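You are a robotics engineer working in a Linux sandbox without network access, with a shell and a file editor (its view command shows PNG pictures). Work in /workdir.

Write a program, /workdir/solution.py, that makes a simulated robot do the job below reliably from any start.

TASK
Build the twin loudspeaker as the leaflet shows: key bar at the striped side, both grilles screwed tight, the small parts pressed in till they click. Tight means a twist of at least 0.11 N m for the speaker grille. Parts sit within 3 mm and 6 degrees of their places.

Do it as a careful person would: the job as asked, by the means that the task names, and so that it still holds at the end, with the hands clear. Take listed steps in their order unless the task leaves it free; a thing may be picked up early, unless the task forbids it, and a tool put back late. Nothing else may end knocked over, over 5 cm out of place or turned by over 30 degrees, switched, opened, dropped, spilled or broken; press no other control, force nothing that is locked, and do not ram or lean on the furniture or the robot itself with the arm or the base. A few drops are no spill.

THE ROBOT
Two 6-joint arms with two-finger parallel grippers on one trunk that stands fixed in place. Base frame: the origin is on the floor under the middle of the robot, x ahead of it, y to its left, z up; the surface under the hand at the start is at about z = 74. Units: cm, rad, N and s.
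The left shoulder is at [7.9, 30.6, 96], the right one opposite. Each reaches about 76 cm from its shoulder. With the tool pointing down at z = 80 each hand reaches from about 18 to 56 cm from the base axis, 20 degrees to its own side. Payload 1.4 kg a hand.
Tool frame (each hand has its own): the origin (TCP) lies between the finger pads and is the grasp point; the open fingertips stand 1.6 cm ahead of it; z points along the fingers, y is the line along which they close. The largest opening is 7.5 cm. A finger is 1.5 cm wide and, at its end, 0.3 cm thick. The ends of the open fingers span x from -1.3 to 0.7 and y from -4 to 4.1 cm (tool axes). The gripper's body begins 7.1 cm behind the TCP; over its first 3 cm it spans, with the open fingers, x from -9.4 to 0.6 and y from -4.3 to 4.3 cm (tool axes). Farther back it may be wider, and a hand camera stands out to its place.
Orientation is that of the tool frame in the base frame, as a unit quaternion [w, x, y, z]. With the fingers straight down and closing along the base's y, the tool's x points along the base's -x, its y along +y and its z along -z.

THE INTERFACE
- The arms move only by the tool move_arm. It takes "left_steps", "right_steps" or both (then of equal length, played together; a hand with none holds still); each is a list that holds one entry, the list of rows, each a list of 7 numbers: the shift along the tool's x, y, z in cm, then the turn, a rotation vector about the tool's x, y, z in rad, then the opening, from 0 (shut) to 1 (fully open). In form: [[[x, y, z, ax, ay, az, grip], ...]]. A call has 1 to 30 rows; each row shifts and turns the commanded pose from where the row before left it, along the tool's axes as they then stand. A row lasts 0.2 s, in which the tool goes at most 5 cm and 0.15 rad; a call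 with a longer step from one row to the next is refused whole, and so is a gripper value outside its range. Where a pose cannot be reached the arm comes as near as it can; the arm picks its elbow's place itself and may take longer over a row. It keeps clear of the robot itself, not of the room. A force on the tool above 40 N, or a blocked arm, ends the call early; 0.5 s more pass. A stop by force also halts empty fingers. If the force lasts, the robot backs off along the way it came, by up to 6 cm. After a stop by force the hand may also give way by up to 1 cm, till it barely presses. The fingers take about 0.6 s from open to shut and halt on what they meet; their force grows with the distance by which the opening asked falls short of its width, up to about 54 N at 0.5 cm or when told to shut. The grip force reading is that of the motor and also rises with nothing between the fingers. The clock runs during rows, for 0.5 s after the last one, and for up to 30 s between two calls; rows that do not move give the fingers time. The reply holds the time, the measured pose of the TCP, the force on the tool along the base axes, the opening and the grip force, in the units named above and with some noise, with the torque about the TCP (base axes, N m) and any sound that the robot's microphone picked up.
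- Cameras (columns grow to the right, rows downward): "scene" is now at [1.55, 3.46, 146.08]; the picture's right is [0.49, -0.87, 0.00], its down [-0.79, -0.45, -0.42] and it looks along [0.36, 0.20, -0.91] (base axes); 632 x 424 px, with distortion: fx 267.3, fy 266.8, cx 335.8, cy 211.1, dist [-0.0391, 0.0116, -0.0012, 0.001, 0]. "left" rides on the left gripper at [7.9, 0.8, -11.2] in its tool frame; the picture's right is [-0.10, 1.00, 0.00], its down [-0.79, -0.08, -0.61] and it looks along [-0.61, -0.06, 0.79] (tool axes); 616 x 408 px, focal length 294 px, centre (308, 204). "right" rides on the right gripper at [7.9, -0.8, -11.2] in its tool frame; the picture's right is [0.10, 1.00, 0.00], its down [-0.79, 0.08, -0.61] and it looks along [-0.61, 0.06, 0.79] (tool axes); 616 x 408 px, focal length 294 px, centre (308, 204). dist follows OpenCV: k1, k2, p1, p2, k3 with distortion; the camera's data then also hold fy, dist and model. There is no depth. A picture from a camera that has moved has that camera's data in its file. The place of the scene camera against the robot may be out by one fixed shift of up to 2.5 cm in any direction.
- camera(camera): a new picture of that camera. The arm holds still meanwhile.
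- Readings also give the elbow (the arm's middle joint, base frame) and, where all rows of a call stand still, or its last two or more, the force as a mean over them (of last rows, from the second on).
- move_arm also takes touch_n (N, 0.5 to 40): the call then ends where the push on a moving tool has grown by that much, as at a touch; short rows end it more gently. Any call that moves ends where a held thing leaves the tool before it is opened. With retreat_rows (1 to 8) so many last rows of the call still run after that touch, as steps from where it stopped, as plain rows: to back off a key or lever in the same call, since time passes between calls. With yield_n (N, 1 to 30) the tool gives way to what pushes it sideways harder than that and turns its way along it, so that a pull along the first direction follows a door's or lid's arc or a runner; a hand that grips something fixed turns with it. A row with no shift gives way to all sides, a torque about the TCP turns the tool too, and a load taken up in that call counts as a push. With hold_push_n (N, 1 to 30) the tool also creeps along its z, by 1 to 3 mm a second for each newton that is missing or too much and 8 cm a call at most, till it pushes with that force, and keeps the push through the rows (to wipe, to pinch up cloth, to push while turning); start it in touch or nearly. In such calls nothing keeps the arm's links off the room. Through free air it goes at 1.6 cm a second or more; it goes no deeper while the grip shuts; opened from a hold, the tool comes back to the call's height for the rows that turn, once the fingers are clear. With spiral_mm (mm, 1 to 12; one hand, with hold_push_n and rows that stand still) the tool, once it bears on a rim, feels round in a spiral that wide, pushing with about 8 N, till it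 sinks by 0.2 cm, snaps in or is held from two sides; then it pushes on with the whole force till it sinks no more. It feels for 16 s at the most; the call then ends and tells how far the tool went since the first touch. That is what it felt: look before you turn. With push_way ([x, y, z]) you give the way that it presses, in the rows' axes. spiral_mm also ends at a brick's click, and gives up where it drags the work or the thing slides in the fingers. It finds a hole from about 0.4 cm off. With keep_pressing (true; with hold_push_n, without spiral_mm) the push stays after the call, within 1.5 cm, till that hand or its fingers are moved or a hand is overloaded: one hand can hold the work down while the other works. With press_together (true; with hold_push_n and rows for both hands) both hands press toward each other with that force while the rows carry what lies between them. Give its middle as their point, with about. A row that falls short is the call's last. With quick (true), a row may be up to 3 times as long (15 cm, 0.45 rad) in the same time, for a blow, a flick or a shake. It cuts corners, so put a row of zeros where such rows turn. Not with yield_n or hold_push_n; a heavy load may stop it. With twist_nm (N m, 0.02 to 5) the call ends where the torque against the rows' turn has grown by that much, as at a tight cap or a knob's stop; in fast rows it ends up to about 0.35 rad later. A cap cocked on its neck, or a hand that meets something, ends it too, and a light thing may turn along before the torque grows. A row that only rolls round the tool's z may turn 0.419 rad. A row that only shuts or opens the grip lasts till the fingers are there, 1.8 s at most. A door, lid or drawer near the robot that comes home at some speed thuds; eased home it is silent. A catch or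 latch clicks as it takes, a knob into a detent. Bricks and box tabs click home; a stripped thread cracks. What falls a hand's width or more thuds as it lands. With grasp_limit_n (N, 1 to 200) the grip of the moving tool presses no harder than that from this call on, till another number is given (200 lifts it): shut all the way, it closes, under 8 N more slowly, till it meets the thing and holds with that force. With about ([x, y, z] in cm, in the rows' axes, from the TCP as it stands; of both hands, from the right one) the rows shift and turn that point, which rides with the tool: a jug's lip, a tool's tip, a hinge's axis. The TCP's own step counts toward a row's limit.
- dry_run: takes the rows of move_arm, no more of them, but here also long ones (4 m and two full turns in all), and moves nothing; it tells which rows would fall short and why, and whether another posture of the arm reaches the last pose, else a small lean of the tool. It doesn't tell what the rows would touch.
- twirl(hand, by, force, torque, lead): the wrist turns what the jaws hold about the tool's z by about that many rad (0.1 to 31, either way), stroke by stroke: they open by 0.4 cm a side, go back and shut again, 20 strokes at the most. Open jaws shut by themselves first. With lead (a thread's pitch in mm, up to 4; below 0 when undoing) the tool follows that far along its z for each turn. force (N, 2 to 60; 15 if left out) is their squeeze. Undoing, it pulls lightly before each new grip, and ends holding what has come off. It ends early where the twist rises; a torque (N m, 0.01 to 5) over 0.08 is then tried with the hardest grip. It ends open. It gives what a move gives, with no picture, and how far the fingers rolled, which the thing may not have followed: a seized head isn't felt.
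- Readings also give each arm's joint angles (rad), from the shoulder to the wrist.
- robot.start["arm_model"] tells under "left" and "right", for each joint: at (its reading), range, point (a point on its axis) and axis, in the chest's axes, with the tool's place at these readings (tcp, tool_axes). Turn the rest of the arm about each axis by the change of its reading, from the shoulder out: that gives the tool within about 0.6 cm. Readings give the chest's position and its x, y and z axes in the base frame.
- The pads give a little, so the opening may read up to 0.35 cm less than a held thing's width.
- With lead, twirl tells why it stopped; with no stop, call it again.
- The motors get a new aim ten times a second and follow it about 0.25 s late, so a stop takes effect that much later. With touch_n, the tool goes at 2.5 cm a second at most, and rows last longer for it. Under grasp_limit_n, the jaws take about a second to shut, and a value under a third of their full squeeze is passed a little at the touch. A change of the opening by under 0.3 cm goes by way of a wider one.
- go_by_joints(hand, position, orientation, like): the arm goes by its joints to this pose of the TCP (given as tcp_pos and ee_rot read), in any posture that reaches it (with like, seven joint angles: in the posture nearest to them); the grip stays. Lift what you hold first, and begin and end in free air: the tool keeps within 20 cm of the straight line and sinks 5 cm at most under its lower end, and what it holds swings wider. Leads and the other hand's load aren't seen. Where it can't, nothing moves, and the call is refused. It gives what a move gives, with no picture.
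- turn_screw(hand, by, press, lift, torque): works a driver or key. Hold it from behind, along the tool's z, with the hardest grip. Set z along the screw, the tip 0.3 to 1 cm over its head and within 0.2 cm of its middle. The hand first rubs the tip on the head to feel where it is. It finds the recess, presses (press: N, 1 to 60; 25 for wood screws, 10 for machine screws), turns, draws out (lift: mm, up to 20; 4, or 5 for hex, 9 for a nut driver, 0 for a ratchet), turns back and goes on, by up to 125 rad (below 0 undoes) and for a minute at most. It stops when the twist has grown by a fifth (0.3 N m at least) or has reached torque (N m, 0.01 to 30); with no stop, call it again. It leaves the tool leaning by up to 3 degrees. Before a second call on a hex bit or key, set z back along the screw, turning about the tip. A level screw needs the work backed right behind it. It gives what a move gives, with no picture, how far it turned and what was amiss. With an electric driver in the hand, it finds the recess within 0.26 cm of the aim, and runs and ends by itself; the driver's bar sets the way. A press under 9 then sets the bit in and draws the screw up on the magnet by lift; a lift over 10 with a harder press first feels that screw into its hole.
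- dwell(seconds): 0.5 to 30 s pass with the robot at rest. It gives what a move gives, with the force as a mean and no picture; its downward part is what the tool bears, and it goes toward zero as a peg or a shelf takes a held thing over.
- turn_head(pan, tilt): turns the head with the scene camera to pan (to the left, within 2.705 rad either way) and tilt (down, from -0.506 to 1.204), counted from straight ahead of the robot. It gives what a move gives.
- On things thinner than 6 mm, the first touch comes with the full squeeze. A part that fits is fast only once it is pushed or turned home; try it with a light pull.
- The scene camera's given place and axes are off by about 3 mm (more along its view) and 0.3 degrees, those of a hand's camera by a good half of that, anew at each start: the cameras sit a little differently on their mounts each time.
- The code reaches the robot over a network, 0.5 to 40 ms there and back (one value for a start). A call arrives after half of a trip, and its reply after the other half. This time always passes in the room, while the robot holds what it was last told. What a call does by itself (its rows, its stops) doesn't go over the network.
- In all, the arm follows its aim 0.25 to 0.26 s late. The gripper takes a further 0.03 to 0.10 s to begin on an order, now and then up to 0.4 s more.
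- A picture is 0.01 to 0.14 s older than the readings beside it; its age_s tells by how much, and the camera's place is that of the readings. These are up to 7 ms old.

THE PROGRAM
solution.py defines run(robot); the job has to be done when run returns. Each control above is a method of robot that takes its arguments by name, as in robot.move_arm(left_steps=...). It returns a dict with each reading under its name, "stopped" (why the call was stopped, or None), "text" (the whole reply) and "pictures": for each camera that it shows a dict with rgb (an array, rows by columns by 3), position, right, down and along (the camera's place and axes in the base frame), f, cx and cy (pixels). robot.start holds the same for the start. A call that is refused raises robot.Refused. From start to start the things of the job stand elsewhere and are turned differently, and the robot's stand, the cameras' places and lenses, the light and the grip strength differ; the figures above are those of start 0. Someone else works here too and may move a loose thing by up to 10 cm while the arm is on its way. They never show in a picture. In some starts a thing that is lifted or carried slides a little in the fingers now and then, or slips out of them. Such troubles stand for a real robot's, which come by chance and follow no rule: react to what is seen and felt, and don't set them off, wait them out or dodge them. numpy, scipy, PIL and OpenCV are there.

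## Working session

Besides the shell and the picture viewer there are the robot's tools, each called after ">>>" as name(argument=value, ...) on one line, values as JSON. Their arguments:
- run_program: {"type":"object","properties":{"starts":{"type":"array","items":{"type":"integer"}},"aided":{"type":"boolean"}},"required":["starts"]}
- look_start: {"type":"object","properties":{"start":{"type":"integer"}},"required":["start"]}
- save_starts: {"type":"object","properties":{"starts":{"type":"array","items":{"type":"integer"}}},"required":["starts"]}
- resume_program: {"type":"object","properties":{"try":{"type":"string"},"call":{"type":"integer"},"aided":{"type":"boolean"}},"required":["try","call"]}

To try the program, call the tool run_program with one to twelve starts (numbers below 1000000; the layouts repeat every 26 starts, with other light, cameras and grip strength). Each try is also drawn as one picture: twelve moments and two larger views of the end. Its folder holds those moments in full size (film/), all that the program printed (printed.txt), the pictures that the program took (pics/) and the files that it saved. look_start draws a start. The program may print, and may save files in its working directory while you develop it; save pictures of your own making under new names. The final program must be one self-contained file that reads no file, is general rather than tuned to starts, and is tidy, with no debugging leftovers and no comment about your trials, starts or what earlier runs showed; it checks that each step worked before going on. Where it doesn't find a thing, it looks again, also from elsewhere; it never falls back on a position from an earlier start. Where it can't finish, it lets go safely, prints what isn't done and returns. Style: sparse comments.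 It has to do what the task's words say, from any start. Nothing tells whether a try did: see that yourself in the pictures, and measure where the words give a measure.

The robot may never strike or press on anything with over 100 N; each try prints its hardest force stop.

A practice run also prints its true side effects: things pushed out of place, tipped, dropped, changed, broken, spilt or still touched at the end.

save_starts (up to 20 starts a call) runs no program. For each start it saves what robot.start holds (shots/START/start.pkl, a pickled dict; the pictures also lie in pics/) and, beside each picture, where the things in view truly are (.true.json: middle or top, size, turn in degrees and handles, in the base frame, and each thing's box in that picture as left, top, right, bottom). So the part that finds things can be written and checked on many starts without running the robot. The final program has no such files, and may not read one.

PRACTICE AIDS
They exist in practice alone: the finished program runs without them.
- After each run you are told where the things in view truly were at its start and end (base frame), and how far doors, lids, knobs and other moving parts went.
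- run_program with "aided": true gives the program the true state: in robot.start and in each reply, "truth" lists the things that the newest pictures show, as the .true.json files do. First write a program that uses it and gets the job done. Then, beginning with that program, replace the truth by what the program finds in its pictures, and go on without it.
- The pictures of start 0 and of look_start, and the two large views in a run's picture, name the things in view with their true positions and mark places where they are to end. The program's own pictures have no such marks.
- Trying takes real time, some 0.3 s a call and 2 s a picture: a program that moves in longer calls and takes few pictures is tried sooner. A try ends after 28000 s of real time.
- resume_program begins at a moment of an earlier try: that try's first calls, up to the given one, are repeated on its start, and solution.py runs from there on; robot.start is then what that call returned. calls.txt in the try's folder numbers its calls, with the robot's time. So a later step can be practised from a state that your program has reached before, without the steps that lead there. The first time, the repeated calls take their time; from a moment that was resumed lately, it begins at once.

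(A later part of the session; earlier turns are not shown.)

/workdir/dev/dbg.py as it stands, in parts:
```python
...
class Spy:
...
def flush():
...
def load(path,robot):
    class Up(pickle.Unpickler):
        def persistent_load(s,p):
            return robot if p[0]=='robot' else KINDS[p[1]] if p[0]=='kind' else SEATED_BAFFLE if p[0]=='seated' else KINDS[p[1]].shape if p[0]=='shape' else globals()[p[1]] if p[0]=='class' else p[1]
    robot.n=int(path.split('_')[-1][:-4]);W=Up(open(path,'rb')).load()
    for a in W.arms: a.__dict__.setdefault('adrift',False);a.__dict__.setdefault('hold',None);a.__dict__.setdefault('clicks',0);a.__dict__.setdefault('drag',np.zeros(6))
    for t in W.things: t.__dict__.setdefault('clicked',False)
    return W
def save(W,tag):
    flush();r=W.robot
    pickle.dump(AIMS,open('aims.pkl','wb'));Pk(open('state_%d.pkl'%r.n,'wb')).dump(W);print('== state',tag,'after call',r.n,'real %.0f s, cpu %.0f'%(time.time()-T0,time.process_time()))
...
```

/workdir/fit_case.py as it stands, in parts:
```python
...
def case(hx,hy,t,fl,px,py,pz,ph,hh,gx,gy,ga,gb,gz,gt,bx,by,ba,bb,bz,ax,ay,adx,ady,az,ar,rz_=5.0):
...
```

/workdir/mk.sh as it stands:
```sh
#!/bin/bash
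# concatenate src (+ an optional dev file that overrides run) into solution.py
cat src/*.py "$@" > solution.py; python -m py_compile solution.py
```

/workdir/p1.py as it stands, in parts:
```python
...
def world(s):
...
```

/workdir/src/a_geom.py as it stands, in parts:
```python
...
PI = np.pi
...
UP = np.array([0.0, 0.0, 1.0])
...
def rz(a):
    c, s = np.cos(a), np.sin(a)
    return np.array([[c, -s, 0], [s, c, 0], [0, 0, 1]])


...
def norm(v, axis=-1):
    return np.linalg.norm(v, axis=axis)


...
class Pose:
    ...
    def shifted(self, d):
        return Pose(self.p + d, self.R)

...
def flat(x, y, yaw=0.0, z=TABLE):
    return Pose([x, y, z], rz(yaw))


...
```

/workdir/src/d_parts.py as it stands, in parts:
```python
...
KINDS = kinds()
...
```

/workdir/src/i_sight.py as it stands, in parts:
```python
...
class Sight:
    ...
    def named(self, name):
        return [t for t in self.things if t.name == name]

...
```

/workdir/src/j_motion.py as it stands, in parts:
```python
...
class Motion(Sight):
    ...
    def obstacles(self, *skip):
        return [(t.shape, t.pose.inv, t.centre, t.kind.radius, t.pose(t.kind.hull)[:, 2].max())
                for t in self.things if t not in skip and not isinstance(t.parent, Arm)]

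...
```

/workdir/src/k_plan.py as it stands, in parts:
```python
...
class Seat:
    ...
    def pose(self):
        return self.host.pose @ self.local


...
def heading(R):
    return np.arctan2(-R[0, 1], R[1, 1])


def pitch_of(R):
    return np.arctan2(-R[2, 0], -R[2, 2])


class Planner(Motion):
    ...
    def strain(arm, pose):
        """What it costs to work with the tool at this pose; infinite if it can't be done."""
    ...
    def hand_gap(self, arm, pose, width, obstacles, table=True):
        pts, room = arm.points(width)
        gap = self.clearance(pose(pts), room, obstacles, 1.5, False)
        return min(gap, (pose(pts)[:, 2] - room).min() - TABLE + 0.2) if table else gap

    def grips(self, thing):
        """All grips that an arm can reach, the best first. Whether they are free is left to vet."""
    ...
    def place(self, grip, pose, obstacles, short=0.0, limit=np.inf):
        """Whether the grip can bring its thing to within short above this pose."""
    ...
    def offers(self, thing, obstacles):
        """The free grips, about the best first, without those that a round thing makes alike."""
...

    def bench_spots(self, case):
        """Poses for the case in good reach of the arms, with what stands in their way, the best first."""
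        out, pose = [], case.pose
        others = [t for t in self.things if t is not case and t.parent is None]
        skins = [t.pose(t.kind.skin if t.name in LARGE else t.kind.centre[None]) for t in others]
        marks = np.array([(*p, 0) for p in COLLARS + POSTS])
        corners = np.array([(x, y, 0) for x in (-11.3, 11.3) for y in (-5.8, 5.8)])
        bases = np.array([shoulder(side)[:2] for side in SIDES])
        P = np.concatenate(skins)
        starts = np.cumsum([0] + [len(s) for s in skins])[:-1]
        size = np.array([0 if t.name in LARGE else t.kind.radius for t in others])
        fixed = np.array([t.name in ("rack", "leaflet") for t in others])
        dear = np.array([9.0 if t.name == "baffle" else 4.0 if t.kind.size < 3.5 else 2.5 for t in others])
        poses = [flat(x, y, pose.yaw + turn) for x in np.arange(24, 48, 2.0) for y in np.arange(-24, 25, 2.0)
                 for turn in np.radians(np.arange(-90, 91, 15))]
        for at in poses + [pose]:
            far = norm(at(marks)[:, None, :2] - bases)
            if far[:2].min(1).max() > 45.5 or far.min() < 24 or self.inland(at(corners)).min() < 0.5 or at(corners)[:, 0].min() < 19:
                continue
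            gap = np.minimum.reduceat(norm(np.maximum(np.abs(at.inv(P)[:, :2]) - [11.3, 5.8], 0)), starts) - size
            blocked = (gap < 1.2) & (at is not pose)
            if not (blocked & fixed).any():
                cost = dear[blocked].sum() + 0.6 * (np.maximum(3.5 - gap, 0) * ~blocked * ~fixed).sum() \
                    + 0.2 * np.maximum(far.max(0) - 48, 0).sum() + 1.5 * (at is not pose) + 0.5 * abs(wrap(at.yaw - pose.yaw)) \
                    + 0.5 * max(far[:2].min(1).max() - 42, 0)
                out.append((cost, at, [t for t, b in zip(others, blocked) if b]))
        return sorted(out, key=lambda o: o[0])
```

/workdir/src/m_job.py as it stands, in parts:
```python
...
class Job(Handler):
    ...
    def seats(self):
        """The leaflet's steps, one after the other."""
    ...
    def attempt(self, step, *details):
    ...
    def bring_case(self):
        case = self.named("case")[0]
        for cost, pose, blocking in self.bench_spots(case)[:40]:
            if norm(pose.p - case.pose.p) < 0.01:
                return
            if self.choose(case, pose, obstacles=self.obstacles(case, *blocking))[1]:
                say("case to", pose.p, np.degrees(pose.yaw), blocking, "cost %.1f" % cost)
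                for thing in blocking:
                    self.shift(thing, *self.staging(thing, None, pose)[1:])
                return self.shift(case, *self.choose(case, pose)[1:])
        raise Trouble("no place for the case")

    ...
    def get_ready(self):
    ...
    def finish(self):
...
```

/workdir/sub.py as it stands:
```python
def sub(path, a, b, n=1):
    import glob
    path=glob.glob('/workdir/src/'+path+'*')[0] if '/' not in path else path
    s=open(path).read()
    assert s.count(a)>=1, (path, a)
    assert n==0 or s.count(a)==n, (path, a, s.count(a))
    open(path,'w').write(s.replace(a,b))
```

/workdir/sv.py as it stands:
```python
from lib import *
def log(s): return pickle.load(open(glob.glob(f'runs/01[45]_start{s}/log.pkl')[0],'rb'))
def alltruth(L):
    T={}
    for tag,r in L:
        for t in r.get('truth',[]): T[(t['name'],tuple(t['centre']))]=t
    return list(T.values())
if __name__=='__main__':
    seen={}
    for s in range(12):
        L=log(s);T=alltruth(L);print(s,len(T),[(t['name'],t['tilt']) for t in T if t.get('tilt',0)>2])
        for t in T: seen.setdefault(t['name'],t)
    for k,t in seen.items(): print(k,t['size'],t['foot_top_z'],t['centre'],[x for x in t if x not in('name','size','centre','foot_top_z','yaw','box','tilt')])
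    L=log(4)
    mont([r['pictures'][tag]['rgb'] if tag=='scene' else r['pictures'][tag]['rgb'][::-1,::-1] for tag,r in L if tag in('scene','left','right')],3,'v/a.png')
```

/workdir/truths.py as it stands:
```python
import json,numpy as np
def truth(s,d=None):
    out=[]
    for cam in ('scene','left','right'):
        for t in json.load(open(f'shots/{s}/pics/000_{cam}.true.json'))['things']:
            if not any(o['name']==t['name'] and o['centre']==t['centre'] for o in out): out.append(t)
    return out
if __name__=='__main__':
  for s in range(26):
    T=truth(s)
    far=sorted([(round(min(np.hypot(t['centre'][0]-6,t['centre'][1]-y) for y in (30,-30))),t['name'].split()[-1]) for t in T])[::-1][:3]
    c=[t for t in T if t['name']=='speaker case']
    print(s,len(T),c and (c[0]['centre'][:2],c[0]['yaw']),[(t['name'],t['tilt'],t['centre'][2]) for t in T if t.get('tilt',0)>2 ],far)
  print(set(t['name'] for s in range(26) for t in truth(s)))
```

```bash
cd /workdir; cat src/g_things.py src/h_find.py src/e_belief.py; cat p1.py
```

```text
# ---------------------------------------------------------------- the head and the things

class Head:
    def __init__(self, robot, belief):
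        self.robot, self.belief = robot, belief
        self.at = belief.block([1.2, 1.2, 1.2, 0.006, 0.006, 0.006])

    def view(self, pic=None):
        view = View(pic or self.robot.camera(camera="scene")["pictures"]["scene"])
        view.owner = self
        self.place_camera(view)
        return view

    def place_camera(self, view):
        view.cam, view.errors = view.told.nudged(self.belief.x[self.at]), (self.at, np.eye(6))


class Thing:
    """Its pose is kept against its parent: the room, a hand or another thing."""

    def __init__(self, belief, name, pose, spread):
        self.belief, self.name, self.kind = belief, name, KINDS[name]
        self.shape, self.sure, self.fitted, self.clicked = self.kind.shape, False, False, False
        self.at = belief.block(np.ones(6))
        self.put(pose, spread)
        belief.things.append(self)

    def __repr__(self):
        return "%s at %.1f, %.1f" % (self.name, *self.centre[:2])

    def put(self, pose, spread, turn=None):
        self.parent, self.local = None, pose
        lean = 0.001 if pose.tilt < 0.01 else 0.04
        turn = turn or min(spread / self.kind.radius, 0.15) * (1 if self.kind.period or lean > 0.01 else 0.05)
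        self.belief.reset(self.at, [spread, spread, 0.01 + lean, lean, lean, turn])

    def stir(self, shift, turn, rise=0.0, lean=0.0):
        self.belief.loosen(self.at, [shift, shift, rise, lean, lean, turn])

    @property
    def pose(self):
        return self.local if self.parent is None else self.parent.pose @ self.local

    @property
    def centre(self):
        return self.pose(self.kind.centre)

    def errors(self):
        if self.parent is None:
            return self.belief.rows((self.at, np.eye(6)))
        base = self.parent.pose
        return self.belief.rows((self.at, np.kron(np.eye(2), base.R))) \
            + carried(base.p, base(self.local.p)) @ self.parent.errors()

    def attach(self, parent):
        pose, G = self.pose, self.errors()
        if parent is not None:
            base = parent.pose
            G = np.kron(np.eye(2), base.R.T) @ (G - carried(base.p, pose.p) @ parent.errors())
            pose = base.inv @ pose
        self.belief.redefine(self.at, G)
        self.parent, self.local = parent, pose

    def expected(self, view):
        """How the thing's apparent pose hangs on the belief, and its covariance."""
        at, A = view.errors
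        p = self.pose.p
        G = self.errors() - self.belief.rows((at, carried(view.cam.p, p) @ A))
        ray = p - view.cam.p
        S = self.belief.spread(G) + np.diag(np.square([0.012] * 3 + [0.0012 + 0.025 / self.kind.size ** 2] * 3))
        S[:3, :3] += np.outer(ray, ray) * (0.0012 * norm(ray) / self.kind.size) ** 2
        return G, S

    def sight(self, view, others=(), least=0.45, wider=1.0):
        """Find it in a view near where it is expected."""
        G, S = self.expected(view)
        pose, size = self.pose, self.kind.size
        across = np.linalg.svd([pose.p - view.cam.p])[2][1:]
        reach = 3 * wider * np.sqrt(np.linalg.eigvalsh(across @ S[:3, :3] @ across.T)[-1]) * view.f[0] / norm(pose.p - view.cam.p)
        info = np.linalg.inv(S * wider ** 2)
        if reach < 3.5:
            fit = track(view, self.shape, pose, info, others, (3, 2, 1.5, 1.5))
        else:
            steps = min(int(2 * wider * np.sqrt(S[5, 5]) * size / 1.2), 12)
            fit = seek(view, self.shape, pose, info, min(reach, 70), others, np.arange(-steps, steps + 1) * 1.2 / size)
        change = fit.pose.minus(pose)
        fit.surprise = change @ np.linalg.solve(S, change)
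        fit.good = fit.match > least and fit.surprise < 40 * wider ** 2 and fit.count > 5
        return fit

    def accept(self, view, fit):
        G, S = self.expected(view)
        self.belief.learn(G, S, fit.pose.minus(self.pose), fit.info)
        view.owner.place_camera(view)


# ---------------------------------------------------------------- telling things from the table
# Colours are logarithmic and taken against the table's: brightness from and to, red and blue tint,
# the least and most of that tint, and its scatter.

PAINTS = {
    "teal": (-1.3, 0.1, -0.82, 0.32, 0.5, 1.3, 0.09), "navy": (-1.0, -0.1, -0.37, 0.51, 0.6, 1.2, 0.06),
    "blue": (-0.9, 0.15, -0.62, 0.78, 0.6, 1.15, 0.08), "slate": (-1.3, -0.3, -0.08, 0.25, 0.6, 1.2, 0.04),
    "black": (-2.5, -0.6, -0.07, 0.23, 0.3, 1.4, 0.06), "red": (-1.3, -0.15, 0.9, 0.07, 0.3, 1.3, 0.08),
    "orange": (-1.5, 0.05, 0.45, -0.55, 0.4, 1.7, 0.1), "yellow": (-0.8, 0.15, 0.13, -0.93, 0.3, 1.25, 0.08),
    "green": (-1.2, -0.2, -0.75, -0.24, 0.4, 1.4, 0.1), "cream": (-0.5, 0.6, -0.015, 0.08, None, 1.2, 0.017),
    "foam": (-0.55, 0.55, -0.03, 0.14, None, 1.15, 0.02), "white": (-0.4, 0.75, -0.04, 0.18, None, 1.1, 0.02),
    "silver": (-0.6, 0.7, -0.095, 0.215, 0.6, 1.25, 0.04), "steel": (-1.15, 0.45, -0.07, 0.19, 0.0, 1.15, 0.035),
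    "mirror": (-0.9, 0.2, -0.08, 0.19, 0.0, 1.15, 0.035), "dim": (-1.6, 0.2, -0.03, 0.1, 0.0, 1.5, 0.3),
    "mirrored table": (-0.9, 0.45, -0.07, 0.19, 0.0, 0.4, 0.04),
}


def fill(image, uv, value=1):
    cv2.fillConvexPoly(image, cv2.convexHull(np.rint(np.clip(uv, -3000, 3000) * 8).astype(np.int32)), value, shift=3)
    return image


def grown(mask, by):
    return cv2.dilate(mask.astype(np.uint8), cv2.getStructuringElement(cv2.MORPH_ELLIPSE, (2 * by + 1,) * 2)) > 0


def ramp(x, lo, hi):
    return np.clip((x - lo) / (hi - lo), 0, 1)


def silhouette(view, kind, pose):
    mask = np.zeros((view.h, view.w), np.uint8)
    for P, _ in kind.shape.lumps:
        Q = view.cam.inv(pose(P))
        if Q[:, 2].max() > 1:
            fill(mask, view.lens(Q))
    return mask > 0


class Colours:
    """A view's colours against those of the table around."""

    def __init__(self, view, seed):
        L = np.log(view.soft + 6)
        F = np.dstack([L.mean(2), L[..., 0] - L[..., 1], L[..., 2] - L[..., 1]])
        warm = seed & (F[..., 2] < -0.06) & (np.abs(F[..., 1]) < 0.15)
        usual = np.median(F[warm], 0) if warm.sum() > 300 else np.array([4.8, 0.0, -0.19])
        D, limits = F - usual, (0.08, -0.6, 0.6)
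        for _ in range(2):
            bare = (norm(D[..., 1:]) < limits[0]) & (D[..., 0] > limits[1]) & (D[..., 0] < limits[2]) & ~view.blind
            sums = cv2.resize(np.dstack([F * bare[..., None], bare]).astype(np.float32), None, fx=0.25, fy=0.25,
                              interpolation=cv2.INTER_AREA)
            sums = cv2.GaussianBlur(sums, (0, 0), 3 if view.dist is not None else 7) + 1e-3 * np.r_[usual, 1].astype(np.float32)
            D, limits = F - cv2.resize(sums[..., :3] / sums[..., 3:], F.shape[1::-1]), (0.045, -0.25, 0.1)
        self.D = D
        tint, light = norm(D[..., 1:]), D[..., 0]
        self.fore = np.max([ramp(tint + 0.04 * np.minimum(light, 0), 0.05, 0.1), ramp(-light, 0.8, 1.1),
                            ramp(light, 0.1, 0.22) * ramp(D[..., 2], 0.01, 0.035)], 0)

    def fits(self, paint, window=np.s_[:, :]):
        lo, hi, red, blue, least, most, scatter = PAINTS[paint]
        light, tint, way = self.D[window][..., 0], self.D[window][..., 1:], np.array([red, blue], np.float32)
        share = np.clip(tint @ way / (way @ way), np.clip(1.9 * light, 0, 0.85) if least is None else least, most)
        off = norm(tint - share[..., None] * way) / scatter
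        return np.exp(-0.5 * (off ** 2 + ((light - np.clip(light, lo, hi)) / 0.12) ** 2))

    def worth(self, paint, window):
        fit, fore = self.fits(paint, window), self.fore[window]
        return (fore * (1.25 * fit - 0.25) + (1 - fore) * (0.9 * fit - 1)).astype(np.float32)


class Guess:
    def __init__(self, name, pose, score, share):
        self.name, self.pose, self.score, self.share, self.match = name, pose, score, share, 0.0

    @property
    def value(self):
        return self.score * (0.3 + self.match)


class Patch:
    """A part of a view in which to try out what stands there."""

    def __init__(self, view, colours, middle, half, hidden):
        self.view, self.colours, self.middle = view, colours, np.asarray(middle, float)
        self.corner = np.rint(self.middle).astype(int) - half
        self.size = 2 * half + 1
        lo, hi = np.clip(self.corner, 0, [view.w, view.h]), np.clip(self.corner + self.size, 0, [view.w, view.h])
        self.window = np.s_[lo[1]:hi[1], lo[0]:hi[0]]
        self.inner = np.s_[lo[1] - self.corner[1]:hi[1] - self.corner[1], lo[0] - self.corner[0]:hi[0] - self.corner[0]]
        self.open = self.padded(~hidden[self.window])
        self.maps = {}

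    def padded(self, image):
        out = np.zeros((self.size, self.size), np.float32)
        out[self.inner] = image
        return out

    def worth(self, paint):
        if paint not in self.maps:
            self.maps[paint] = self.padded(self.colours.worth(paint, self.window)) * self.open
        return self.maps[paint]

    def render(self, kind, pose):
        image, paints = np.zeros((self.size, self.size), np.uint8), sorted(kind.paints)
        order = 1 if pose.inv(self.view.cam.p)[2] > kind.centre[2] else -1
        for P, paint in kind.shape.lumps[::order]:
            uv = self.view.project(pose(P)) - self.corner
            fill(image, uv - 0.4 * unit(uv - uv.mean(0)), paints.index(paint) + 1)
        paints = ["mirrored table" if paint == "mirror" and pose.tilt < 0.3 else paint for paint in paints]
        return [(paint, (image == i + 1).astype(np.float32)) for i, paint in enumerate(paints)]

    def judge(self, name, pose, slide=0):
        """How much of the picture's colour it explains, at its best shift within slide pixels."""
        layers = self.render(KINDS[name], pose)
        inner = np.s_[slide:self.size - slide, slide:self.size - slide]
        total = sum(cv2.matchTemplate(self.worth(paint), mask[inner], cv2.TM_CCORR) for paint, mask in layers)
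        v, u = np.unravel_index(total.argmax(), total.shape)
        centre = pose(KINDS[name].centre)
        pose = pose.shifted(self.view.at_height(self.view.project(centre) + [u - slide, v - slide], centre[2]) - centre)
        whole = sum(mask for _, mask in layers)
        seen = (whole[inner] * self.open[v:v + self.size - 2 * slide, u:u + self.size - 2 * slide]).sum()
        guess = Guess(name, pose, total[v, u], total[v, u] / max(seen, 1))
        guess.seen = seen / max(whole.sum(), 1)
        return guess

    def guesses(self, name, slide, toppled, floor):
        kind, out = KINDS[name], []
        for R in kind.rests[1:] if toppled else kind.rests[:1]:
            level = abs(R[2, 2]) > 0.999
            span = kind.period if level else 2 * PI
            for yaw in np.arange(0, max(span, 0.1), PI / (16 if kind.size > 10 else 8)):
                high = kind.resting(0, 0, R, floor)(kind.centre)[2]
                out.append(self.judge(name, kind.resting(*self.view.at_height(self.middle, high)[:2], rz(yaw) @ R, floor), slide))
        return out

    def refine(self, guess, others):
        kind = KINDS[guess.name]
        lean = 0.002 if guess.pose.tilt < 0.01 else 0.06
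        turn = 0.25 if kind.period or lean > 0.01 else 0.01
        fit = track(self.view, kind.shape, guess.pose, prior_info([0.5, 0.5, 0.06 + lean, lean, lean, turn]), others,
                    (5, 4, 3, 2, 1.5, 1.5) if self.size > 60 else (3, 2, 1.5, 1.5))
        guess = self.judge(guess.name, fit.pose)
        guess.match, guess.fit = fit.match, fit
        return guess


def identify(view, colours, blob, hidden, names, others=(), topple=True, floor=TABLE):
    """The likeliest thing behind a blob of pixels, or None."""
    v, u = np.nonzero(blob)
    middle = np.array([u.mean(), v.mean()])
    scale = view.f[0] / (view.cam.inv(view.at_height(middle, floor + 1))[2])
    area = len(u) / scale ** 2
    shares = {paint: colours.fits(paint, (v, u)).mean() for paint in PAINTS}
    names = [name for name in names if area > 0.03 * KINDS[name].radius ** 2
             and max(shares[paint] for paint in KINDS[name].paints) > 0.15]
    if not names:
        return None
    slide = int(min(max(np.ptp(u), np.ptp(v)) / 2, 45) + 3)
    patches = {name: Patch(view, colours, middle, int(1.25 * KINDS[name].radius * scale) + slide + 2, hidden) for name in names}
    best = None
    for toppled in (False, True)[:1 + topple]:
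        found = sorted((g for name in names for g in patches[name].guesses(name, slide, toppled, floor)), key=lambda g: -g.score)
        for guess in found[:8 if toppled else 4]:
            if guess.score > max(0.7 * found[0].score, 0.6 * best.score if best else 0):
                guess = patches[guess.name].refine(guess, others)
                if best is None or guess.value > best.value * (1.2 if toppled and best.pose.tilt < 0.01 else 1):
                    best = guess
        if best and best.match > 0.7 and best.score > 0.65 * len(u):
            break
    return best


# ---------------------------------------------------------------- what is believed

class Belief:
    """One Kalman filter over the errors of the arms and cameras and the poses of all things."""

    def __init__(self):
        self.x, self.P, self.things, self.spare = np.zeros(0), np.zeros((0, 0)), [], []

    def block(self, sigma):
        n, m = len(self.x), len(sigma)
        if not self.spare:
            self.x, self.P = np.pad(self.x, (0, m)), np.pad(self.P, (0, m))
        at = self.spare.pop() if self.spare else slice(n, n + m)
        self.reset(at, sigma)
        return at

    def release(self, at):
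        self.spare.append(at)

    def reset(self, at, sigma):
        self.P[at] = self.P[:, at] = 0
        self.loosen(at, sigma)

    def loosen(self, at, sigma):
        self.P[at, at] += np.diag(np.square(sigma))

    def fade(self, at, keep, sigma):
        self.x[at] *= keep
        self.P[at] *= keep
        self.P[:, at] *= keep
        self.loosen(at, np.asarray(sigma) * np.sqrt(1 - keep ** 2))

    def rows(self, *parts):
        G = np.zeros((len(parts[0][1]), len(self.x)))
        for at, J in parts:
            G[:, at] += J
        return G

    def spread(self, G):
        return G @ self.P @ G.T

    def redefine(self, at, G):
        """From now on the states at stand for G x."""
        self.P[at] = G @ self.P
        self.P[:, at] = self.P @ G.T

    def know(self, G, change, sigma):
        """G x is found to be off by change, give or take sigma."""
        K = self.P @ G.T @ np.linalg.inv(self.spread(G) + np.diag(np.square(sigma)))
        self.update(K @ change, K @ G @ self.P)

    def learn(self, G, S, change, info):
        """G x had the covariance S, and a measurement with that information has moved it by change."""
        K = self.P @ G.T @ np.linalg.inv(S)
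        self.update(K @ change, K @ (S - np.linalg.inv(np.linalg.inv(S) + info)) @ K.T)

    def update(self, step, gain):
        self.x += step
        self.P -= (gain + gain.T) / 2
        for thing in self.things:
            thing.local = thing.local.nudged(self.x[thing.at])
            self.x[thing.at] = 0


def carried(point, to):
    """Maps a small shift and turn about point to the same motion about to."""
    T = np.eye(6)
    T[:3, 3:] = -skew(to - point)
    return T
from sv import *
from col2 import NAME
from truths import truth
import re
class Fake:
    n=0
    def __init__(s,L):
        s.start=L[0][1]
        for _,r in L: r.setdefault('text','')
def world(s):
    L=log(s if s<12 else 0);W=Job(Fake(L));r=[r for tag,r in L if tag=='scene'][2]
    for a in W.arms: a.note(L[2][1])
    v=W.head.view(r['pictures']['scene']);W.find_table(v)
    if s<12:
        W.find_leaflet(v);W.find_large(v)
        for g in W.find_small(v,W.things,200,False): W.note_down(v,g.name,g.pose,.3)
    else:
        for t in truth(s):
            n=NAME.get(t['name']) or {'volume knob':'knob'}.get(t['name'],'rack')
            W.add(n,flat(*t['centre'][:2],np.radians(t['yaw'])),.1)
    return W
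def pick(W,t,g): W._t=t;g.arm.held=t;g.arm.hold=g;g.arm._g=g;print('      askew %.0f back %.1f open %.1f cost %.1f'%(np.degrees(norm(rotv(g.askew.R))),norm((g.point-t.kind.grips[0][0])[:2]),g.opening,g.cost)) if g.strain>2.5 else 0
def set_down(W,a,p): W._t.local=p.pose;a.held=None
def insert(W,a,p,seat,local):
    t=W._t;t.parent=seat.host;t.local=local;a.held=None
    print('     %.1fs'%(time.time()-T[0])) if time.time()-T[0]>3 else 0;T[0]=time.time()
Job.pick,Job.set_down,Job.insert=pick,set_down,insert
import lib
Job.fit.__globals__['say']=lambda *a,**k: print(*a) if a[0]!='fit' or float(a[-1].split()[1])>3 else 0
T=[0]
if __name__=='__main__':
  np.set_printoptions(precision=1,suppress=True)
  for s in map(int,sys.argv[1:]):
    W=world(s);print('=====',s,W.named('case'),np.degrees(W.named('case')[0].pose.yaw).round());T[0]=time.time()
    try: W.bring_case()
    except Trouble as e: print('TROUBLE',e);continue
    T[0]=time.time()
    for seat in W.seats():
        if any(not t.fitted for t in W.named(seat.name)) and seat.host:
            try: W.fit(seat)
            except Trouble as e: print('TROUBLE',seat.name,e)
```

```bash
cd /workdir; cat src/c_hand.py; cat > p3.py <<'E'
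from p1 import *
np.set_printoptions(precision=2,suppress=True)
W=world(25);case=W.named('case')[0]
for c,p,b in W.bench_spots(case)[:8]: print(round(c,1),p.p,np.degrees(p.yaw).round(),b)
W.bring_case();seats=W.seats()
for t in W.named('pad'):
  ob=W.obstacles(t);print(t)
  for i,g in enumerate(W.offers(t,ob)):
    if i>8: break
    for s in seats[:2]:
      out=[]
      for turn in (0,PI):
        tool=s.pose@Pose(R=rz(turn))@g.tool
        out.append('%.1f/%.2f'%(W.strain(g.arm,tool),W.hand_gap(g.arm,tool.shifted(.5*UP),g.width,ob)))
      print('   ',g.arm.side,round(np.degrees(pitch_of(t.pose.R@g.tool.R))),round(g.width,1),out)
E
timeout 500 python p3.py
```

```text
# ---------------------------------------------------------------- the hand

OPEN = 7.5
TIP = 1.58


def finger_shape(width):
    """The outlines of both fingers as their own camera sees them."""
    S = Shape(0.14).pen(1, DARK)
    outer = [(0.593, 0.31, 1.4), (0.593, 0.782, -1.2), (0.593, 2.041, -4.2)]
    inner = [(-4.483, 0.189, -3), (-2.554, 0.088, -0.6), (-1.704, 0.046, 0.4), (-0.777, 0.013, 1.2)]
    for s in (1, -1):
        for line in (outer, inner, [(0.593, 0.24, 1.503), (0.593, 0.02, 1.503)]):
            P = ((np.array(line) + [0, width / 2, 0]) * [1, s, 1])[::-s]
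            for a, b in zip(P, P[1:]):
                S.line(a, b, 0.01)
    return S


def gripper_mask(view, mount, width):
    """The pixels of a hand camera that its own gripper covers."""
    mask = np.zeros((view.h, view.w), np.uint8)
    mask[284:] = 1
    tip = [(0.6, 0, 1.5), (0.6, 0.28, 1.5), (-0.4, 0, 1.55), (-0.4, 0.28, 1.55)]
    mid = [(0.6, 0.1, -1.2), (0.6, 0.78, -1.2), (-1.68, 0.05, 0.4), (-3.05, 0.12, -1.2)]
    root = [(0.6, 2.3, -4.8), (0.6, 2.65, -5.5), (0.6, 2.65, -7), (0.6, 0.3, -5.5), (-6.6, 0.3, -5.5)]
    for s in (1, -1):
        for part in (tip + mid, mid + root):
            pts = (np.array(part) + [0, width / 2, 0]) * [1, s, 1]
            cv2.fillConvexPoly(mask, cv2.convexHull(np.rint(view.lens(mount.inv(pts))).astype(np.int32)), 1)
    return cv2.dilate(mask, np.ones((3, 3), np.uint8)) > 0


def finger_surface():
    pts = []
    for z in (TIP, 1.25, 0.85, 0.4, -0.1, -0.7, -1.4, -2.1, -2.9, -3.8, -4.8, -6):
        back = np.interp(z, [-7, -5.5, 0.4, 1.2, TIP], [-7.2, -6.6, -1.7, -0.8, -0.45])
        thick = np.interp(z, [-5.5, -1.2, TIP], [2.6, 0.78, 0.28])
        xs = np.linspace(back, 0.6, int(min(2.5 + (0.6 - back) / 0.8, 6)))
        pts += [(x, thick, z) for x in xs] + [(x, 0, z) for x in (back, 0.6)]
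    return np.array(pts)


FINGER = finger_surface()


def finger_points(width):
    one = FINGER + [0, width / 2, 0]
    return np.r_[one, one * [1, -1, 1]]


def body_points(side):
    """Points of the gripper's body, wrist and camera, and how much room each needs around it."""
    body = [(x, y, -7.1) for x in (-9.4, -7, -4.5, -2, 0.7) for y in (-5.5, -3.3, -1.1, 1.1, 3.3, 5.5)]
    body += [(x, y, -10.2) for x in (-9.4, 0.7) for y in (-5.5, 0, 5.5)]
    wrist = [(-4.4, 0, z) for z in (-14, -18, -22, -26)]
    lens = cam_mount(side)([(x, y, z) for x in (-1.2, 1.2) for y in (-1.2, 1.2) for z in (-2.4, 0)])
    return np.r_[body, wrist, lens, [(2, 0, -13), (5, 0, -12.6)]], np.r_[[0.5] * 36, [5] * 4, [0.1] * 8, 1.2, 1.2]
4.4 [26.  0. 74.] -90.0 []
4.4 [26.  0. 74.] 90.0 []
4.5 [32.  2. 74.] 150.0 [grille at 36.2, 4.5]
4.7 [32.  0. 74.] 165.0 [grille at 36.2, 4.5]
4.7 [32. -2. 74.] -180.0 [grille at 36.2, 4.5]
4.9 [30.  2. 74.] 120.0 [grille at 36.2, 4.5]
5.0 [32. -4. 74.] -165.0 [grille at 36.2, 4.5]
5.0 [32. -2. 74.] 165.0 [grille at 36.2, 4.5]
case to [26.  0. 74.] -90.0 [] cost 4.4
shift case at 32.6, 26.8 right pitch 40 [26.  0. 74.] tilt 0
      askew 0 back 0.0 open 2.0 cost 4.2
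pad at 65.6, 73.1
    left 56 2.4 ['2.2/-0.19', 'inf/-0.13']
    left 56 2.4 ['2.1/-0.13', 'inf/-0.20']
    left 56 2.4 ['2.2/-0.19', 'inf/-0.13']
    left 56 2.4 ['2.1/-0.13', 'inf/-0.20']
    left 56 2.4 ['2.2/-0.19', 'inf/-0.13']
    left 56 2.4 ['2.1/-0.13', 'inf/-0.20']
    left 58 2.4 ['2.3/-0.20', 'inf/-0.57']
    left 58 2.4 ['2.2/-0.57', 'inf/-0.20']
pad at 51.8, 34.4
    left 10 5.0 ['0.1/-0.01', 'inf/0.66']
    left 10 5.0 ['0.2/-0.01', 'inf/0.66']
    left 0 5.0 ['0.2/0.02', 'inf/0.69']
    left 0 5.0 ['0.3/0.02', 'inf/0.69']
    left 10 2.4 ['0.1/-0.11', 'inf/-0.11']
    left 10 2.4 ['0.1/-0.11', 'inf/-0.11']
    left 18 5.0 ['0.3/-0.00', 'inf/0.51']
    left 18 5.0 ['0.4/-0.00', 'inf/0.51']
    left 0 2.4 ['0.2/-0.11', 'inf/-0.11']
    left 0 2.4 ['0.2/-0.11', 'inf/-0.11']
    left 18 2.4 ['0.3/-0.11', 'inf/-0.11']
    left 18 2.4 ['0.3/-0.11', 'inf/-0.11']
    left 26 5.0 ['0.5/0.04', 'inf/0.15']
    left 26 5.0 ['0.5/0.04', 'inf/0.15']
    left 26 2.4 ['0.5/-0.11', 'inf/-0.11']
    left 26 2.4 ['0.5/-0.11', 'inf/-0.11']
    left 33 5.0 ['0.8/-0.71', 'inf/0.04']
    left 33 5.0 ['0.9/-0.71', 'inf/0.04']
```

```bash
cd /workdir; cat > e1.py <<'E'
from sub import sub
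sub('k_','''    def bench_spots(self, case):''','''    def accessible(self, seat, obstacles):
        """Whether some grip leaves room for the hand at a seat."""
        thing = self.named(seat.name)[0]
        here, thing.local = thing.local, seat.pose
        grips, thing.local = self.grips(thing), here
        return any(self.place(grip, seat.pose, obstacles, seat.short, 3) for grip in grips)

    def bench_spots(self, case):''')
sub('m_','''        for cost, pose, blocking in self.bench_spots(case)[:40]:
            if norm(pose.p - case.pose.p) < 0.01:
                return
''','''        here, inside = case.local, [seat for seat in self.plan if seat.on is case and self.named(seat.name)]
        for cost, pose, blocking in self.bench_spots(case)[:60]:
            case.local = pose
            handy = all(self.accessible(seat, self.obstacles(*self.named(seat.name), *blocking)) for seat in inside)
            case.local = here
            if not handy:
                continue
            if pose is here:
                return
''')
sub('k_','''        out, pose = [], case.pose
''','''        out, pose = [], case.local
''')
E
python e1.py; sed -i 's/    try: W.bring_case()/    W.plan=W.seats()\n    try: W.bring_case()/; s/for seat in W.seats():/for seat in W.plan:/' p1.py; (timeout 550 python p1.py 25 4 9 > /tmp/a.txt 2>&1 & timeout 550 python p1.py 12 18 22 13 > /tmp/b.txt 2>&1; wait; cat /tmp/a.txt /tmp/b.txt)
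```

```text
===== 25 [case at 32.6, 26.8] -180.0
case to [26.  0. 74.] -90.0 [] cost 4.4
shift case at 32.6, 26.8 right pitch 40 [26.  0. 74.] tilt 0
      askew 0 back 0.0 open 2.0 cost 4.2
shift pad at 51.8, 34.4 left pitch 10 [48. 34. 74.] tilt 0
shift pad at 48.0, 34.0 left pitch 10 [48. 34. 74.] tilt 0
shift pad at 48.0, 34.0 left pitch 10 [48. 34. 74.] tilt 0
shift pad at 48.0, 34.0 left pitch 10 [48. 34. 74.] tilt 0
TROUBLE pad no way to fit the pad
     237.1s
fit amplifier at 54.6, 55.2 left pitch -0 cost 4.3 short 0.0
===== 4 [case at 54.2, 14.9] 97.0
case to [30.  2. 74.] 97.33376756928728 [driver at 27.4, 10.7, driver at 27.3, -9.1] cost 8.2
shift driver at 27.4, 10.7 left pitch 10 [36. 26. 74.] tilt 0
shift driver at 27.3, -9.1 right pitch 10 [ 36. -34.  74.] tilt 0
shift case at 54.2, 14.9 left pitch 10 [30.  2. 74.] tilt 0
shift pad at 64.7, 36.6 left pitch 33 [50. 26. 74.] tilt 0
     4.9s
shift pad at 53.6, 69.3 left pitch 40 [46. 56. 74.] tilt 0
fit battery at 70.9, 53.4 left pitch 46 cost 7.9 short 0.3
      askew 17 back 2.6 open 7.1 cost 6.1
fit radio at 73.6, -4.0 right pitch 56 cost 9.7 short 0.2
      askew 23 back 0.2 open 4.3 cost 7.4
     4.7s
shift baffle at 44.8, 41.5 left pitch 10 [43.5 42.1 74. ] tilt 0
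     4.8s
===== 9 [case at 56.2, 13.4] 0.0
case to [36. 14. 74.] 15.157939765158169 [] cost 6.9
shift case at 56.2, 13.4 left pitch 10 [36. 14. 74.] tilt 0
      askew 0 back 2.0 open 2.0 cost 2.6
shift pad at 64.4, 56.3 left pitch 46 [34. 46. 74.] tilt 0
shift battery at 67.6, 46.2 left pitch 46 [34. 56. 74.] tilt 0
      askew 34 back 0.0 open 7.5 cost 6.3
fit driver at 76.4, -10.0 right pitch 61 cost 6.4 short 0.5
      askew 0 back 0.0 open 6.2 cost 3.8
===== 12 [case at 54.7, 5.9] 107.0
case to [32.  6. 74.] 152.0 [battery at 35.7, 7.5] cost 5.6
shift battery at 35.7, 7.5 right pitch 10 [ 44. -12.  74.] tilt 0
shift case at 54.7, 5.9 left pitch 10 [32.  6. 74.] tilt 0
shift radio at 77.7, -34.1 right pitch 56 [44. 16. 74.] tilt 0
      askew 34 back 0.0 open 5.4 cost 6.7
     3.8s
===== 18 [case at 54.7, 17.1] -93.0
case to [28.  0. 74.] -93.0 [] cost 1.5
shift case at 54.7, 17.1 left pitch 10 [28.  0. 74.] tilt 0
      askew 0 back 11.3 open 2.0 cost 3.2
shift pad at 77.5, 40.6 left pitch 56 [50. 40. 74.] tilt 0
      askew 42 back 0.9 open 7.2 cost 8.4
     4.0s
shift amplifier at 63.1, 34.5 left pitch 26 [51.9 35.7 74. ] tilt 0
===== 22 [case at 54.0, 10.0] -104.0
case to [30. -4. 74.] -104.0 [] cost 2.2
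shift case at 54.0, 10.0 left pitch 10 [30. -4. 74.] tilt 0
      askew 0 back 11.3 open 2.0 cost 3.2
shift pad at 74.7, 38.0 left pitch 56 [40. 56. 74.] tilt 0
      askew 0 back 0.2 open 6.8 cost 4.3
     6.9s
shift amplifier at 70.3, 22.2 left pitch 40 [40.1 55.7 74. ] tilt 0
      askew 0 back 0.8 open 3.4 cost 3.1
fit radio at 67.8, -8.3 right pitch 46 cost 3.7 short 0.0
fit rivet at 71.7, -1.9 right pitch 56 cost 6.0 short 0.2
      askew 0 back 0.0 open 3.2 cost 3.4
===== 13 [case at 55.6, 7.7] -64.0
case to [30.  0. 74.] -64.0 [rivet at 32.9, -7.9] cost 6.2
shift rivet at 32.9, -7.9 right pitch 10 [ 44. -12.  74.] tilt 0
shift case at 55.6, 7.7 left pitch 10 [30.  0. 74.] tilt 0
      askew 0 back 11.3 open 2.0 cost 3.3
shift pad at 67.2, 26.5 left pitch 33 [50. 30. 74.] tilt 0
     3.3s
fit driver at 78.1, -35.3 right pitch 60 cost 6.2 short 0.5
      askew 0 back 0.0 open 6.2 cost 3.5
```

```bash
cd /workdir; cat > e1.py <<'E'
from sub import sub
sub('k_','''        return any(self.place(grip, seat.pose, obstacles, seat.short, 3) for grip in grips)
''','''        high = seat.pose.shifted(seat.short * UP)
        return any(self.hand_gap(g.arm, high @ g.tool, g.width + 1, obstacles) > 0.2 for g in grips if g.cost < 2.5)
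''')
E
python e1.py; cat > p3.py <<'E'
from p1 import *
np.set_printoptions(precision=2,suppress=True)
W=world(25);case=W.named('case')[0];W.plan=W.seats()
W.things[:]=[t for t in W.things]
for yaw in range(-180,180,15):
  case.local=flat(30,0,np.radians(yaw));out=[]
  for seat in W.plan:
    if seat.on is case and W.named(seat.name):
      thing=W.named(seat.name)[0];here,thing.local=thing.local,seat.pose
      grips,thing.local=W.grips(thing),here;ob=W.obstacles(*[t for t in W.things if t is not case])
      high=seat.pose.shifted(seat.short*UP)
      out.append('%s %.2f'%(seat.name,max([W.hand_gap(g.arm,high@g.tool,g.width+1,ob) for g in grips if g.cost<2.5]+[-9])))
  print(yaw,out)
E
timeout 300 python p3.py
```

```text
-180 ['pad 0.52', 'pad 0.52', 'amplifier 1.47', 'baffle 0.62']
-165 ['pad 0.52', 'pad 0.52', 'amplifier 1.47', 'baffle 0.62']
-150 ['pad 0.52', 'pad 0.52', 'amplifier 1.47', 'baffle 0.62']
-135 ['pad 0.52', 'pad 0.49', 'amplifier 1.47', 'baffle 0.62']
-120 ['pad 0.52', 'pad 0.49', 'amplifier 1.47', 'baffle 0.62']
-105 ['pad 0.52', 'pad 0.49', 'amplifier 1.47', 'baffle 0.62']
-90 ['pad 0.49', 'pad 0.49', 'amplifier 1.47', 'baffle 0.62']
-75 ['pad 0.49', 'pad 0.52', 'amplifier 1.47', 'baffle 0.62']
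-60 ['pad 0.49', 'pad 0.52', 'amplifier 1.47', 'baffle 0.62']
-45 ['pad 0.49', 'pad 0.52', 'amplifier 1.47', 'baffle 0.62']
-30 ['pad 0.52', 'pad 0.52', 'amplifier 1.47', 'baffle 0.62']
-15 ['pad 0.52', 'pad 0.52', 'amplifier 1.47', 'baffle 0.62']
0 ['pad 0.52', 'pad 0.52', 'amplifier 1.47', 'baffle 0.62']
15 ['pad 0.52', 'pad 0.52', 'amplifier 1.47', 'baffle 0.62']
30 ['pad 0.52', 'pad 0.52', 'amplifier 1.47', 'baffle 0.62']
45 ['pad 0.52', 'pad 0.52', 'amplifier 1.47', 'baffle 0.62']
60 ['pad 0.49', 'pad 0.52', 'amplifier 1.47', 'baffle 0.62']
75 ['pad 0.42', 'pad 0.42', 'amplifier 1.47', 'baffle 0.62']
90 ['pad 0.42', 'pad 0.42', 'amplifier 1.47', 'baffle 0.62']
105 ['pad 0.42', 'pad 0.42', 'amplifier 1.47', 'baffle 0.62']
120 ['pad 0.52', 'pad 0.49', 'amplifier 1.47', 'baffle 0.62']
135 ['pad 0.52', 'pad 0.52', 'amplifier 1.47', 'baffle 0.62']
150 ['pad 0.52', 'pad 0.52', 'amplifier 1.47', 'baffle 0.62']
165 ['pad 0.52', 'pad 0.52', 'amplifier 1.47', 'baffle 0.62']
```

```bash
cd /workdir; grep -n "pad" src/d_parts.py; cat > p3.py <<'E'
from p1 import *
np.set_printoptions(precision=2,suppress=True)
W=world(25);case=W.named('case')[0];W.plan=W.seats()
for x in (26,28,30):
  case.local=flat(x,0,-PI/2)
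  seat=W.plan[0]
  thing=W.named(seat.name)[0];here,thing.local=thing.local,seat.pose
  grips,thing.local=W.grips(thing),here;ob=W.obstacles(*[t for t in W.things if t is not case]);ob2=W.obstacles(thing)
  high=seat.pose.shifted(seat.short*UP)
  for g in grips:
    if g.cost<2.5 and g.width>4: print(x,g.arm.side,round(g.cost,1),np.degrees([heading((high@g.tool).R),pitch_of((high@g.tool).R)]).round(),'%.2f %.2f'%(W.hand_gap(g.arm,high@g.tool,g.width+1,ob),W.hand_gap(g.arm,high@g.tool,g.width+1,ob2)), '%.2f'%W.hand_gap(g.arm,high@g.tool,g.width,ob))
E
timeout 300 python p3.py
```

```text
96:def pad_shape():
139:    A grip is a point between the pads, the way they close (None for any), the width, and how far out on the fingers."""
172:        "pad": Kind(pad_shape(), 2, PI, [((0, 0, 1.5), 0, 5.0, 1.0), ((0, 0, 1.3), PI / 2, 2.4, 0.8)]),
26 left 0.1 [ 0. 10.] -0.01 -0.01 -0.01
26 right 0.2 [ 0. 10.] -0.01 -0.01 -0.01
26 left 0.2 [ 0. -0.] 0.02 0.02 0.02
26 right 0.3 [ 0. -0.] 0.02 0.02 0.02
26 left 0.3 [ 0. 18.] -0.00 -0.00 -0.00
26 right 0.4 [ 0. 18.] -0.00 -0.00 -0.00
26 left 0.5 [ 0. 26.] 0.04 0.04 0.04
26 right 0.5 [ 0. 26.] 0.04 0.04 0.04
26 left 0.7 [  0. -11.] -0.01 -0.01 -0.01
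26 right 0.7 [  0. -11.] -0.01 -0.01 -0.01
26 left 0.8 [ 0. 33.] -0.71 -0.71 -0.71
26 right 0.9 [ 0. 33.] -0.71 -0.71 -0.71
26 left 1.1 [  0. -23.] -0.06 -0.06 -0.06
26 left 1.2 [ 0. 40.] -1.25 -1.25 -1.25
26 right 1.3 [ 0. 40.] -1.25 -1.25 -1.25
26 right 1.4 [  0. -23.] -0.06 -0.06 -0.06
26 left 1.4 [  0. -32.] -0.05 -0.05 -0.05
26 right 1.4 [-180.  -11.] 0.42 0.42 0.78
26 left 1.6 [ 0. 46.] -2.97 -2.97 -2.97
26 right 1.6 [ 0. 46.] -2.97 -2.97 -2.97
26 right 1.7 [-180.  -23.] -2.66 -2.66 -2.66
26 left 1.9 [ 0. 52.] -4.83 -4.83 -4.83
26 right 1.9 [-180.  -32.] -5.40 -5.40 -5.40
26 right 1.9 [ 0. 52.] -4.83 -4.83 -4.83
28 left 0.1 [ 0. 10.] -0.01 -0.01 -0.01
28 right 0.2 [ 0. 10.] -0.01 -0.01 -0.01
28 left 0.2 [ 0. -0.] 0.02 0.02 0.02
28 right 0.3 [ 0. -0.] 0.02 0.02 0.02
28 left 0.3 [ 0. 18.] -0.00 -0.00 -0.00
28 right 0.4 [ 0. 18.] -0.00 -0.00 -0.00
28 left 0.5 [ 0. 26.] 0.23 0.23 0.23
28 right 0.5 [ 0. 26.] 0.23 0.23 0.23
28 left 0.7 [  0. -11.] -0.01 -0.01 -0.01
28 right 0.7 [  0. -11.] -0.01 -0.01 -0.01
28 left 0.8 [ 0. 33.] 0.44 0.44 0.46
28 right 0.9 [ 0. 33.] 0.44 0.44 0.46
28 left 1.1 [  0. -23.] -0.06 -0.06 -0.06
28 left 1.2 [ 0. 40.] 0.49 0.49 0.50
28 right 1.3 [ 0. 40.] 0.49 0.49 0.50
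28 left 1.5 [ 0. 46.] -1.97 -1.97 -1.97
28 right 1.6 [ 0. 46.] -1.97 -1.97 -1.97
28 left 1.6 [  0. -32.] -0.05 -0.05 -0.05
28 left 1.9 [ 0. 52.] -3.91 -3.91 -3.91
28 right 1.9 [-180.  -23.] -0.66 -0.66 -0.66
28 right 1.9 [ 0. 52.] -3.91 -3.91 -3.91
28 right 2.1 [-180.  -32.] -3.57 -3.57 -3.57
30 left 0.1 [ 0. 10.] -0.01 -0.01 -0.01
30 right 0.2 [ 0. 10.] -0.01 -0.01 -0.01
30 left 0.2 [ 0. -0.] 0.02 0.02 0.02
30 right 0.2 [ 0. -0.] 0.02 0.02 0.02
30 left 0.3 [ 0. 18.] -0.00 -0.00 -0.00
30 right 0.4 [ 0. 18.] -0.00 -0.00 -0.00
30 left 0.5 [ 0. 26.] 0.23 0.23 0.23
30 right 0.5 [ 0. 26.] 0.23 0.23 0.23
30 left 0.7 [  0. -11.] -0.01 -0.01 -0.01
30 right 0.8 [  0. -11.] -0.01 -0.01 -0.01
30 left 0.8 [ 0. 33.] 0.44 0.44 0.46
30 right 0.8 [ 0. 33.] 0.44 0.44 0.46
30 left 1.1 [  0. -23.] -0.06 -0.06 -0.06
30 left 1.2 [ 0. 40.] 0.49 0.49 0.70
30 right 1.2 [ 0. 40.] 0.49 0.49 0.70
30 left 1.5 [ 0. 46.] -0.78 -0.78 -0.78
30 right 1.6 [ 0. 46.] -0.78 -0.78 -0.78
30 left 1.9 [ 0. 52.] -3.49 -3.49 -3.49
30 right 1.9 [ 0. 52.] -3.49 -3.49 -3.49
```

```bash
cd /workdir; sed -i 's/for g in grips if g.cost < 2.5)/for g in grips if g.cost < 1.3)/' src/k_plan.py; cat > dev/t2.py <<'E'
def run(robot):
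    robot=Spy(robot);W=Job(robot)
    try:
        W.get_ready();print(W.things)
        print({k:len(W.named(k))-K.count for k,K in KINDS.items() if len(W.named(k))!=K.count});save(W,'inspected')
        W.attempt(W.bring_case);save(W,'case')
        for seat in W.plan:
            W.attempt(W.fit,seat);save(W,seat.name)
        W.finish();save(W,'end')
    except Exception: traceback.print_exc();save(W,'failed')
    flush()
E
cat > dev/t3.py <<'E'
def run(robot):
    robot=Spy(robot);W=load('/workdir/runs/028_start2/state_942.pkl',robot)
    try:
        for seat in W.plan[16:]:
            W.attempt(W.fit,seat);save(W,seat.name)
        W.finish();save(W,'end')
    except Exception: traceback.print_exc();save(W,'failed')
    flush()
E
./mk.sh dev/dbg.py dev/t3.py; ls runs/028_start2 | grep -v "^[ov][0-9]"; tail -3 runs/028_start2/calls.txt
```

```text
aims.pkl
calls.txt
film
film.png
pics
printed.txt
solution.py
state_855.pkl
state_942.pkl
state_946.pkl
944 1210.1 s move_arm
945 1211.1 s turn_head
946 1211.2 s camera
```

>>> resume_program(try="028_start2", call=942)

```text
start 2: the program ran to its end; ended at 3645 s after 1099 calls; force stops 3, the hardest at 40 N; side effects: none; picture: runs/029_start2/film.png
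truly, at the start (base frame, cm): speaker case middle [53.0, 5.0, 76.5], turned -90.0 degrees; battery pack middle [49.7, 24.8, 74.9], turned 36.0 degrees; amplifier board middle [41.2, 11.5, 74.7], turned 88.0 degrees; damping pad middle [49.3, 33.1, 75.0], turned -110.0 degrees; damping pad middle [35.6, 50.0, 75.0], turned 114.0 degrees; baffle plate middle [36.3, 29.5, 74.7], turned -88.0 degrees; speaker driver middle [32.8, -38.4, 75.5], turned 23.0 degrees; speaker driver middle [40.9, -0.9, 75.5], turned 115.0 degrees; radio module middle [45.7, -35.0, 74.7], turned -166.0 degrees; push rivet middle [57.1, 19.6, 75.0], turned 84.0 degrees; push rivet middle [39.9, -15.6, 75.0], turned -84.0 degrees; push rivet middle [34.4, 9.7, 75.0], turned -67.0 degrees; push rivet middle [44.0, -18.9, 75.0], turned 152.0 degrees; speaker grille middle [40.8, -26.9, 74.6], turned -134.0 degrees; speaker grille middle [45.0, -52.5, 74.6], turned -105.0 degrees; tweeter middle [61.1, -34.0, 75.1], turned 28.0 degrees
truly, at the end (base frame, cm): speaker case middle [37.5, 9.5, 76.5], turned 1.0 degrees; baffle plate middle [37.5, 9.5, 79.1], turned 1.0 degrees; push rivet middle [27.5, 13.7, 78.6], turned 60.0 degrees; push rivet middle [47.3, 14.0, 78.6], turned -35.0 degrees; push rivet middle [27.7, 4.9, 78.6], turned -78.0 degrees; push rivet middle [47.5, 5.2, 78.6], turned 178.0 degrees; speaker grille middle [31.1, 10.6, 79.6], turned 100.0 degrees; speaker grille middle [43.9, 10.8, 79.6], turned 153.0 degrees; tweeter middle [37.5, 12.8, 78.8], turned 88.0 degrees; bass tube middle [37.5, 9.0, 77.8], turned -174.0 degrees; red button middle [43.7, -10.3, 74.8], turned 41.0 degrees; white button middle [36.0, 6.5, 80.6], turned -108.0 degrees; yellow button middle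 [38.2, 5.7, 79.8], turned -65.0 degrees; volume knob middle [42.2, 5.8, 80.1], turned 37.0 degrees
ook [array([32., 40., 74.]), 28]
search ['white'] look [array([32., 60., 74.]), 28]
search ['white'] look [array([48., 60., 74.]), 28]
search ['white'] look [array([64., 60., 74.]), 28]
Trying again: the white is nowhere to be seen.
Traceback (most recent call last):
  File "solution.py", line 2570, in fit
    arm, place, local = self.fetch(seat)
                        ~~~~~~~~~~^^^^^^
  File "solution.py", line 2556, in fetch
    raise Trouble("the %s is nowhere to be seen" % seat.name)
<run_path>.Trouble: the white is nowhere to be seen
 1962
search ['white'] doubt_surplus []
search ['white'] survey [0]
search ['white'] survey [0.55]
search ['white'] survey [-0.55]
search ['white'] doubt_surplus []
search ['white'] look [array([ 32., -60.,  74.]), 28]
search ['white'] look [array([ 48., -60.,  74.]), 28]
search ['white'] look [array([ 64., -60.,  74.]), 28]
search ['white'] look [array([ 64., -40.,  74.]), 28]
search ['white'] look [array([ 48., -40.,  74.]), 28]
search ['white'] look [array([ 32., -40.,  74.]), 28]
search ['white'] look [array([ 32., -20.,  74.]), 28]
search ['white'] look [array([ 48., -20.,  74.]), 28]
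search ['white'] look [array([ 64., -20.,  74.]), 28]
search ['white'] look [array([64.,  0., 74.]), 28]
search ['white'] look [array([48.,  0., 74.]), 28]
search ['white'] look [array([32.,  0., 74.]), 28]
search ['white'] look [array([32., 20., 74.]), 28]
search ['white'] look [array([48., 20., 74.]), 28]
search ['white'] look [array([64., 20., 74.]), 28]
search ['white'] look [array([64., 40., 74.]), 28]
search ['white'] look [array([48., 40., 74.]), 28]
search ['white'] look [array([32., 40., 74.]), 28]
search ['white'] look [array([32., 60., 74.]), 28]
search ['white'] look [array([48., 60., 74.]), 28]
search ['white'] look [array([64., 60., 74.]), 28]
Trying again: the white is nowhere to be seen.
Traceback (most recent call last):
  File "solution.py", line 2570, in fit
    arm, place, local = self.fetch(seat)
                        ~~~~~~~~~~^^^^^^
  File "solution.py", line 2556, in fetch
    raise Trouble("the %s is nowhere to be seen" % seat.name)
<run_path>.Trouble: the white is nowhere to be seen
 2041
Traceback (most recent call last):
  File "solution.py", line 2696, in run
    W.attempt(W.fit,seat);save(W,seat.name)
    ~~~~~~~~~^^^^^^^^^^^^
  File "solution.py", line 2522, in attempt
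    raise Trouble("a step keeps failing")
<run_path>.Trouble: a step keeps failing
== state failed after call 2041 real 3610 s, cpu 907
```

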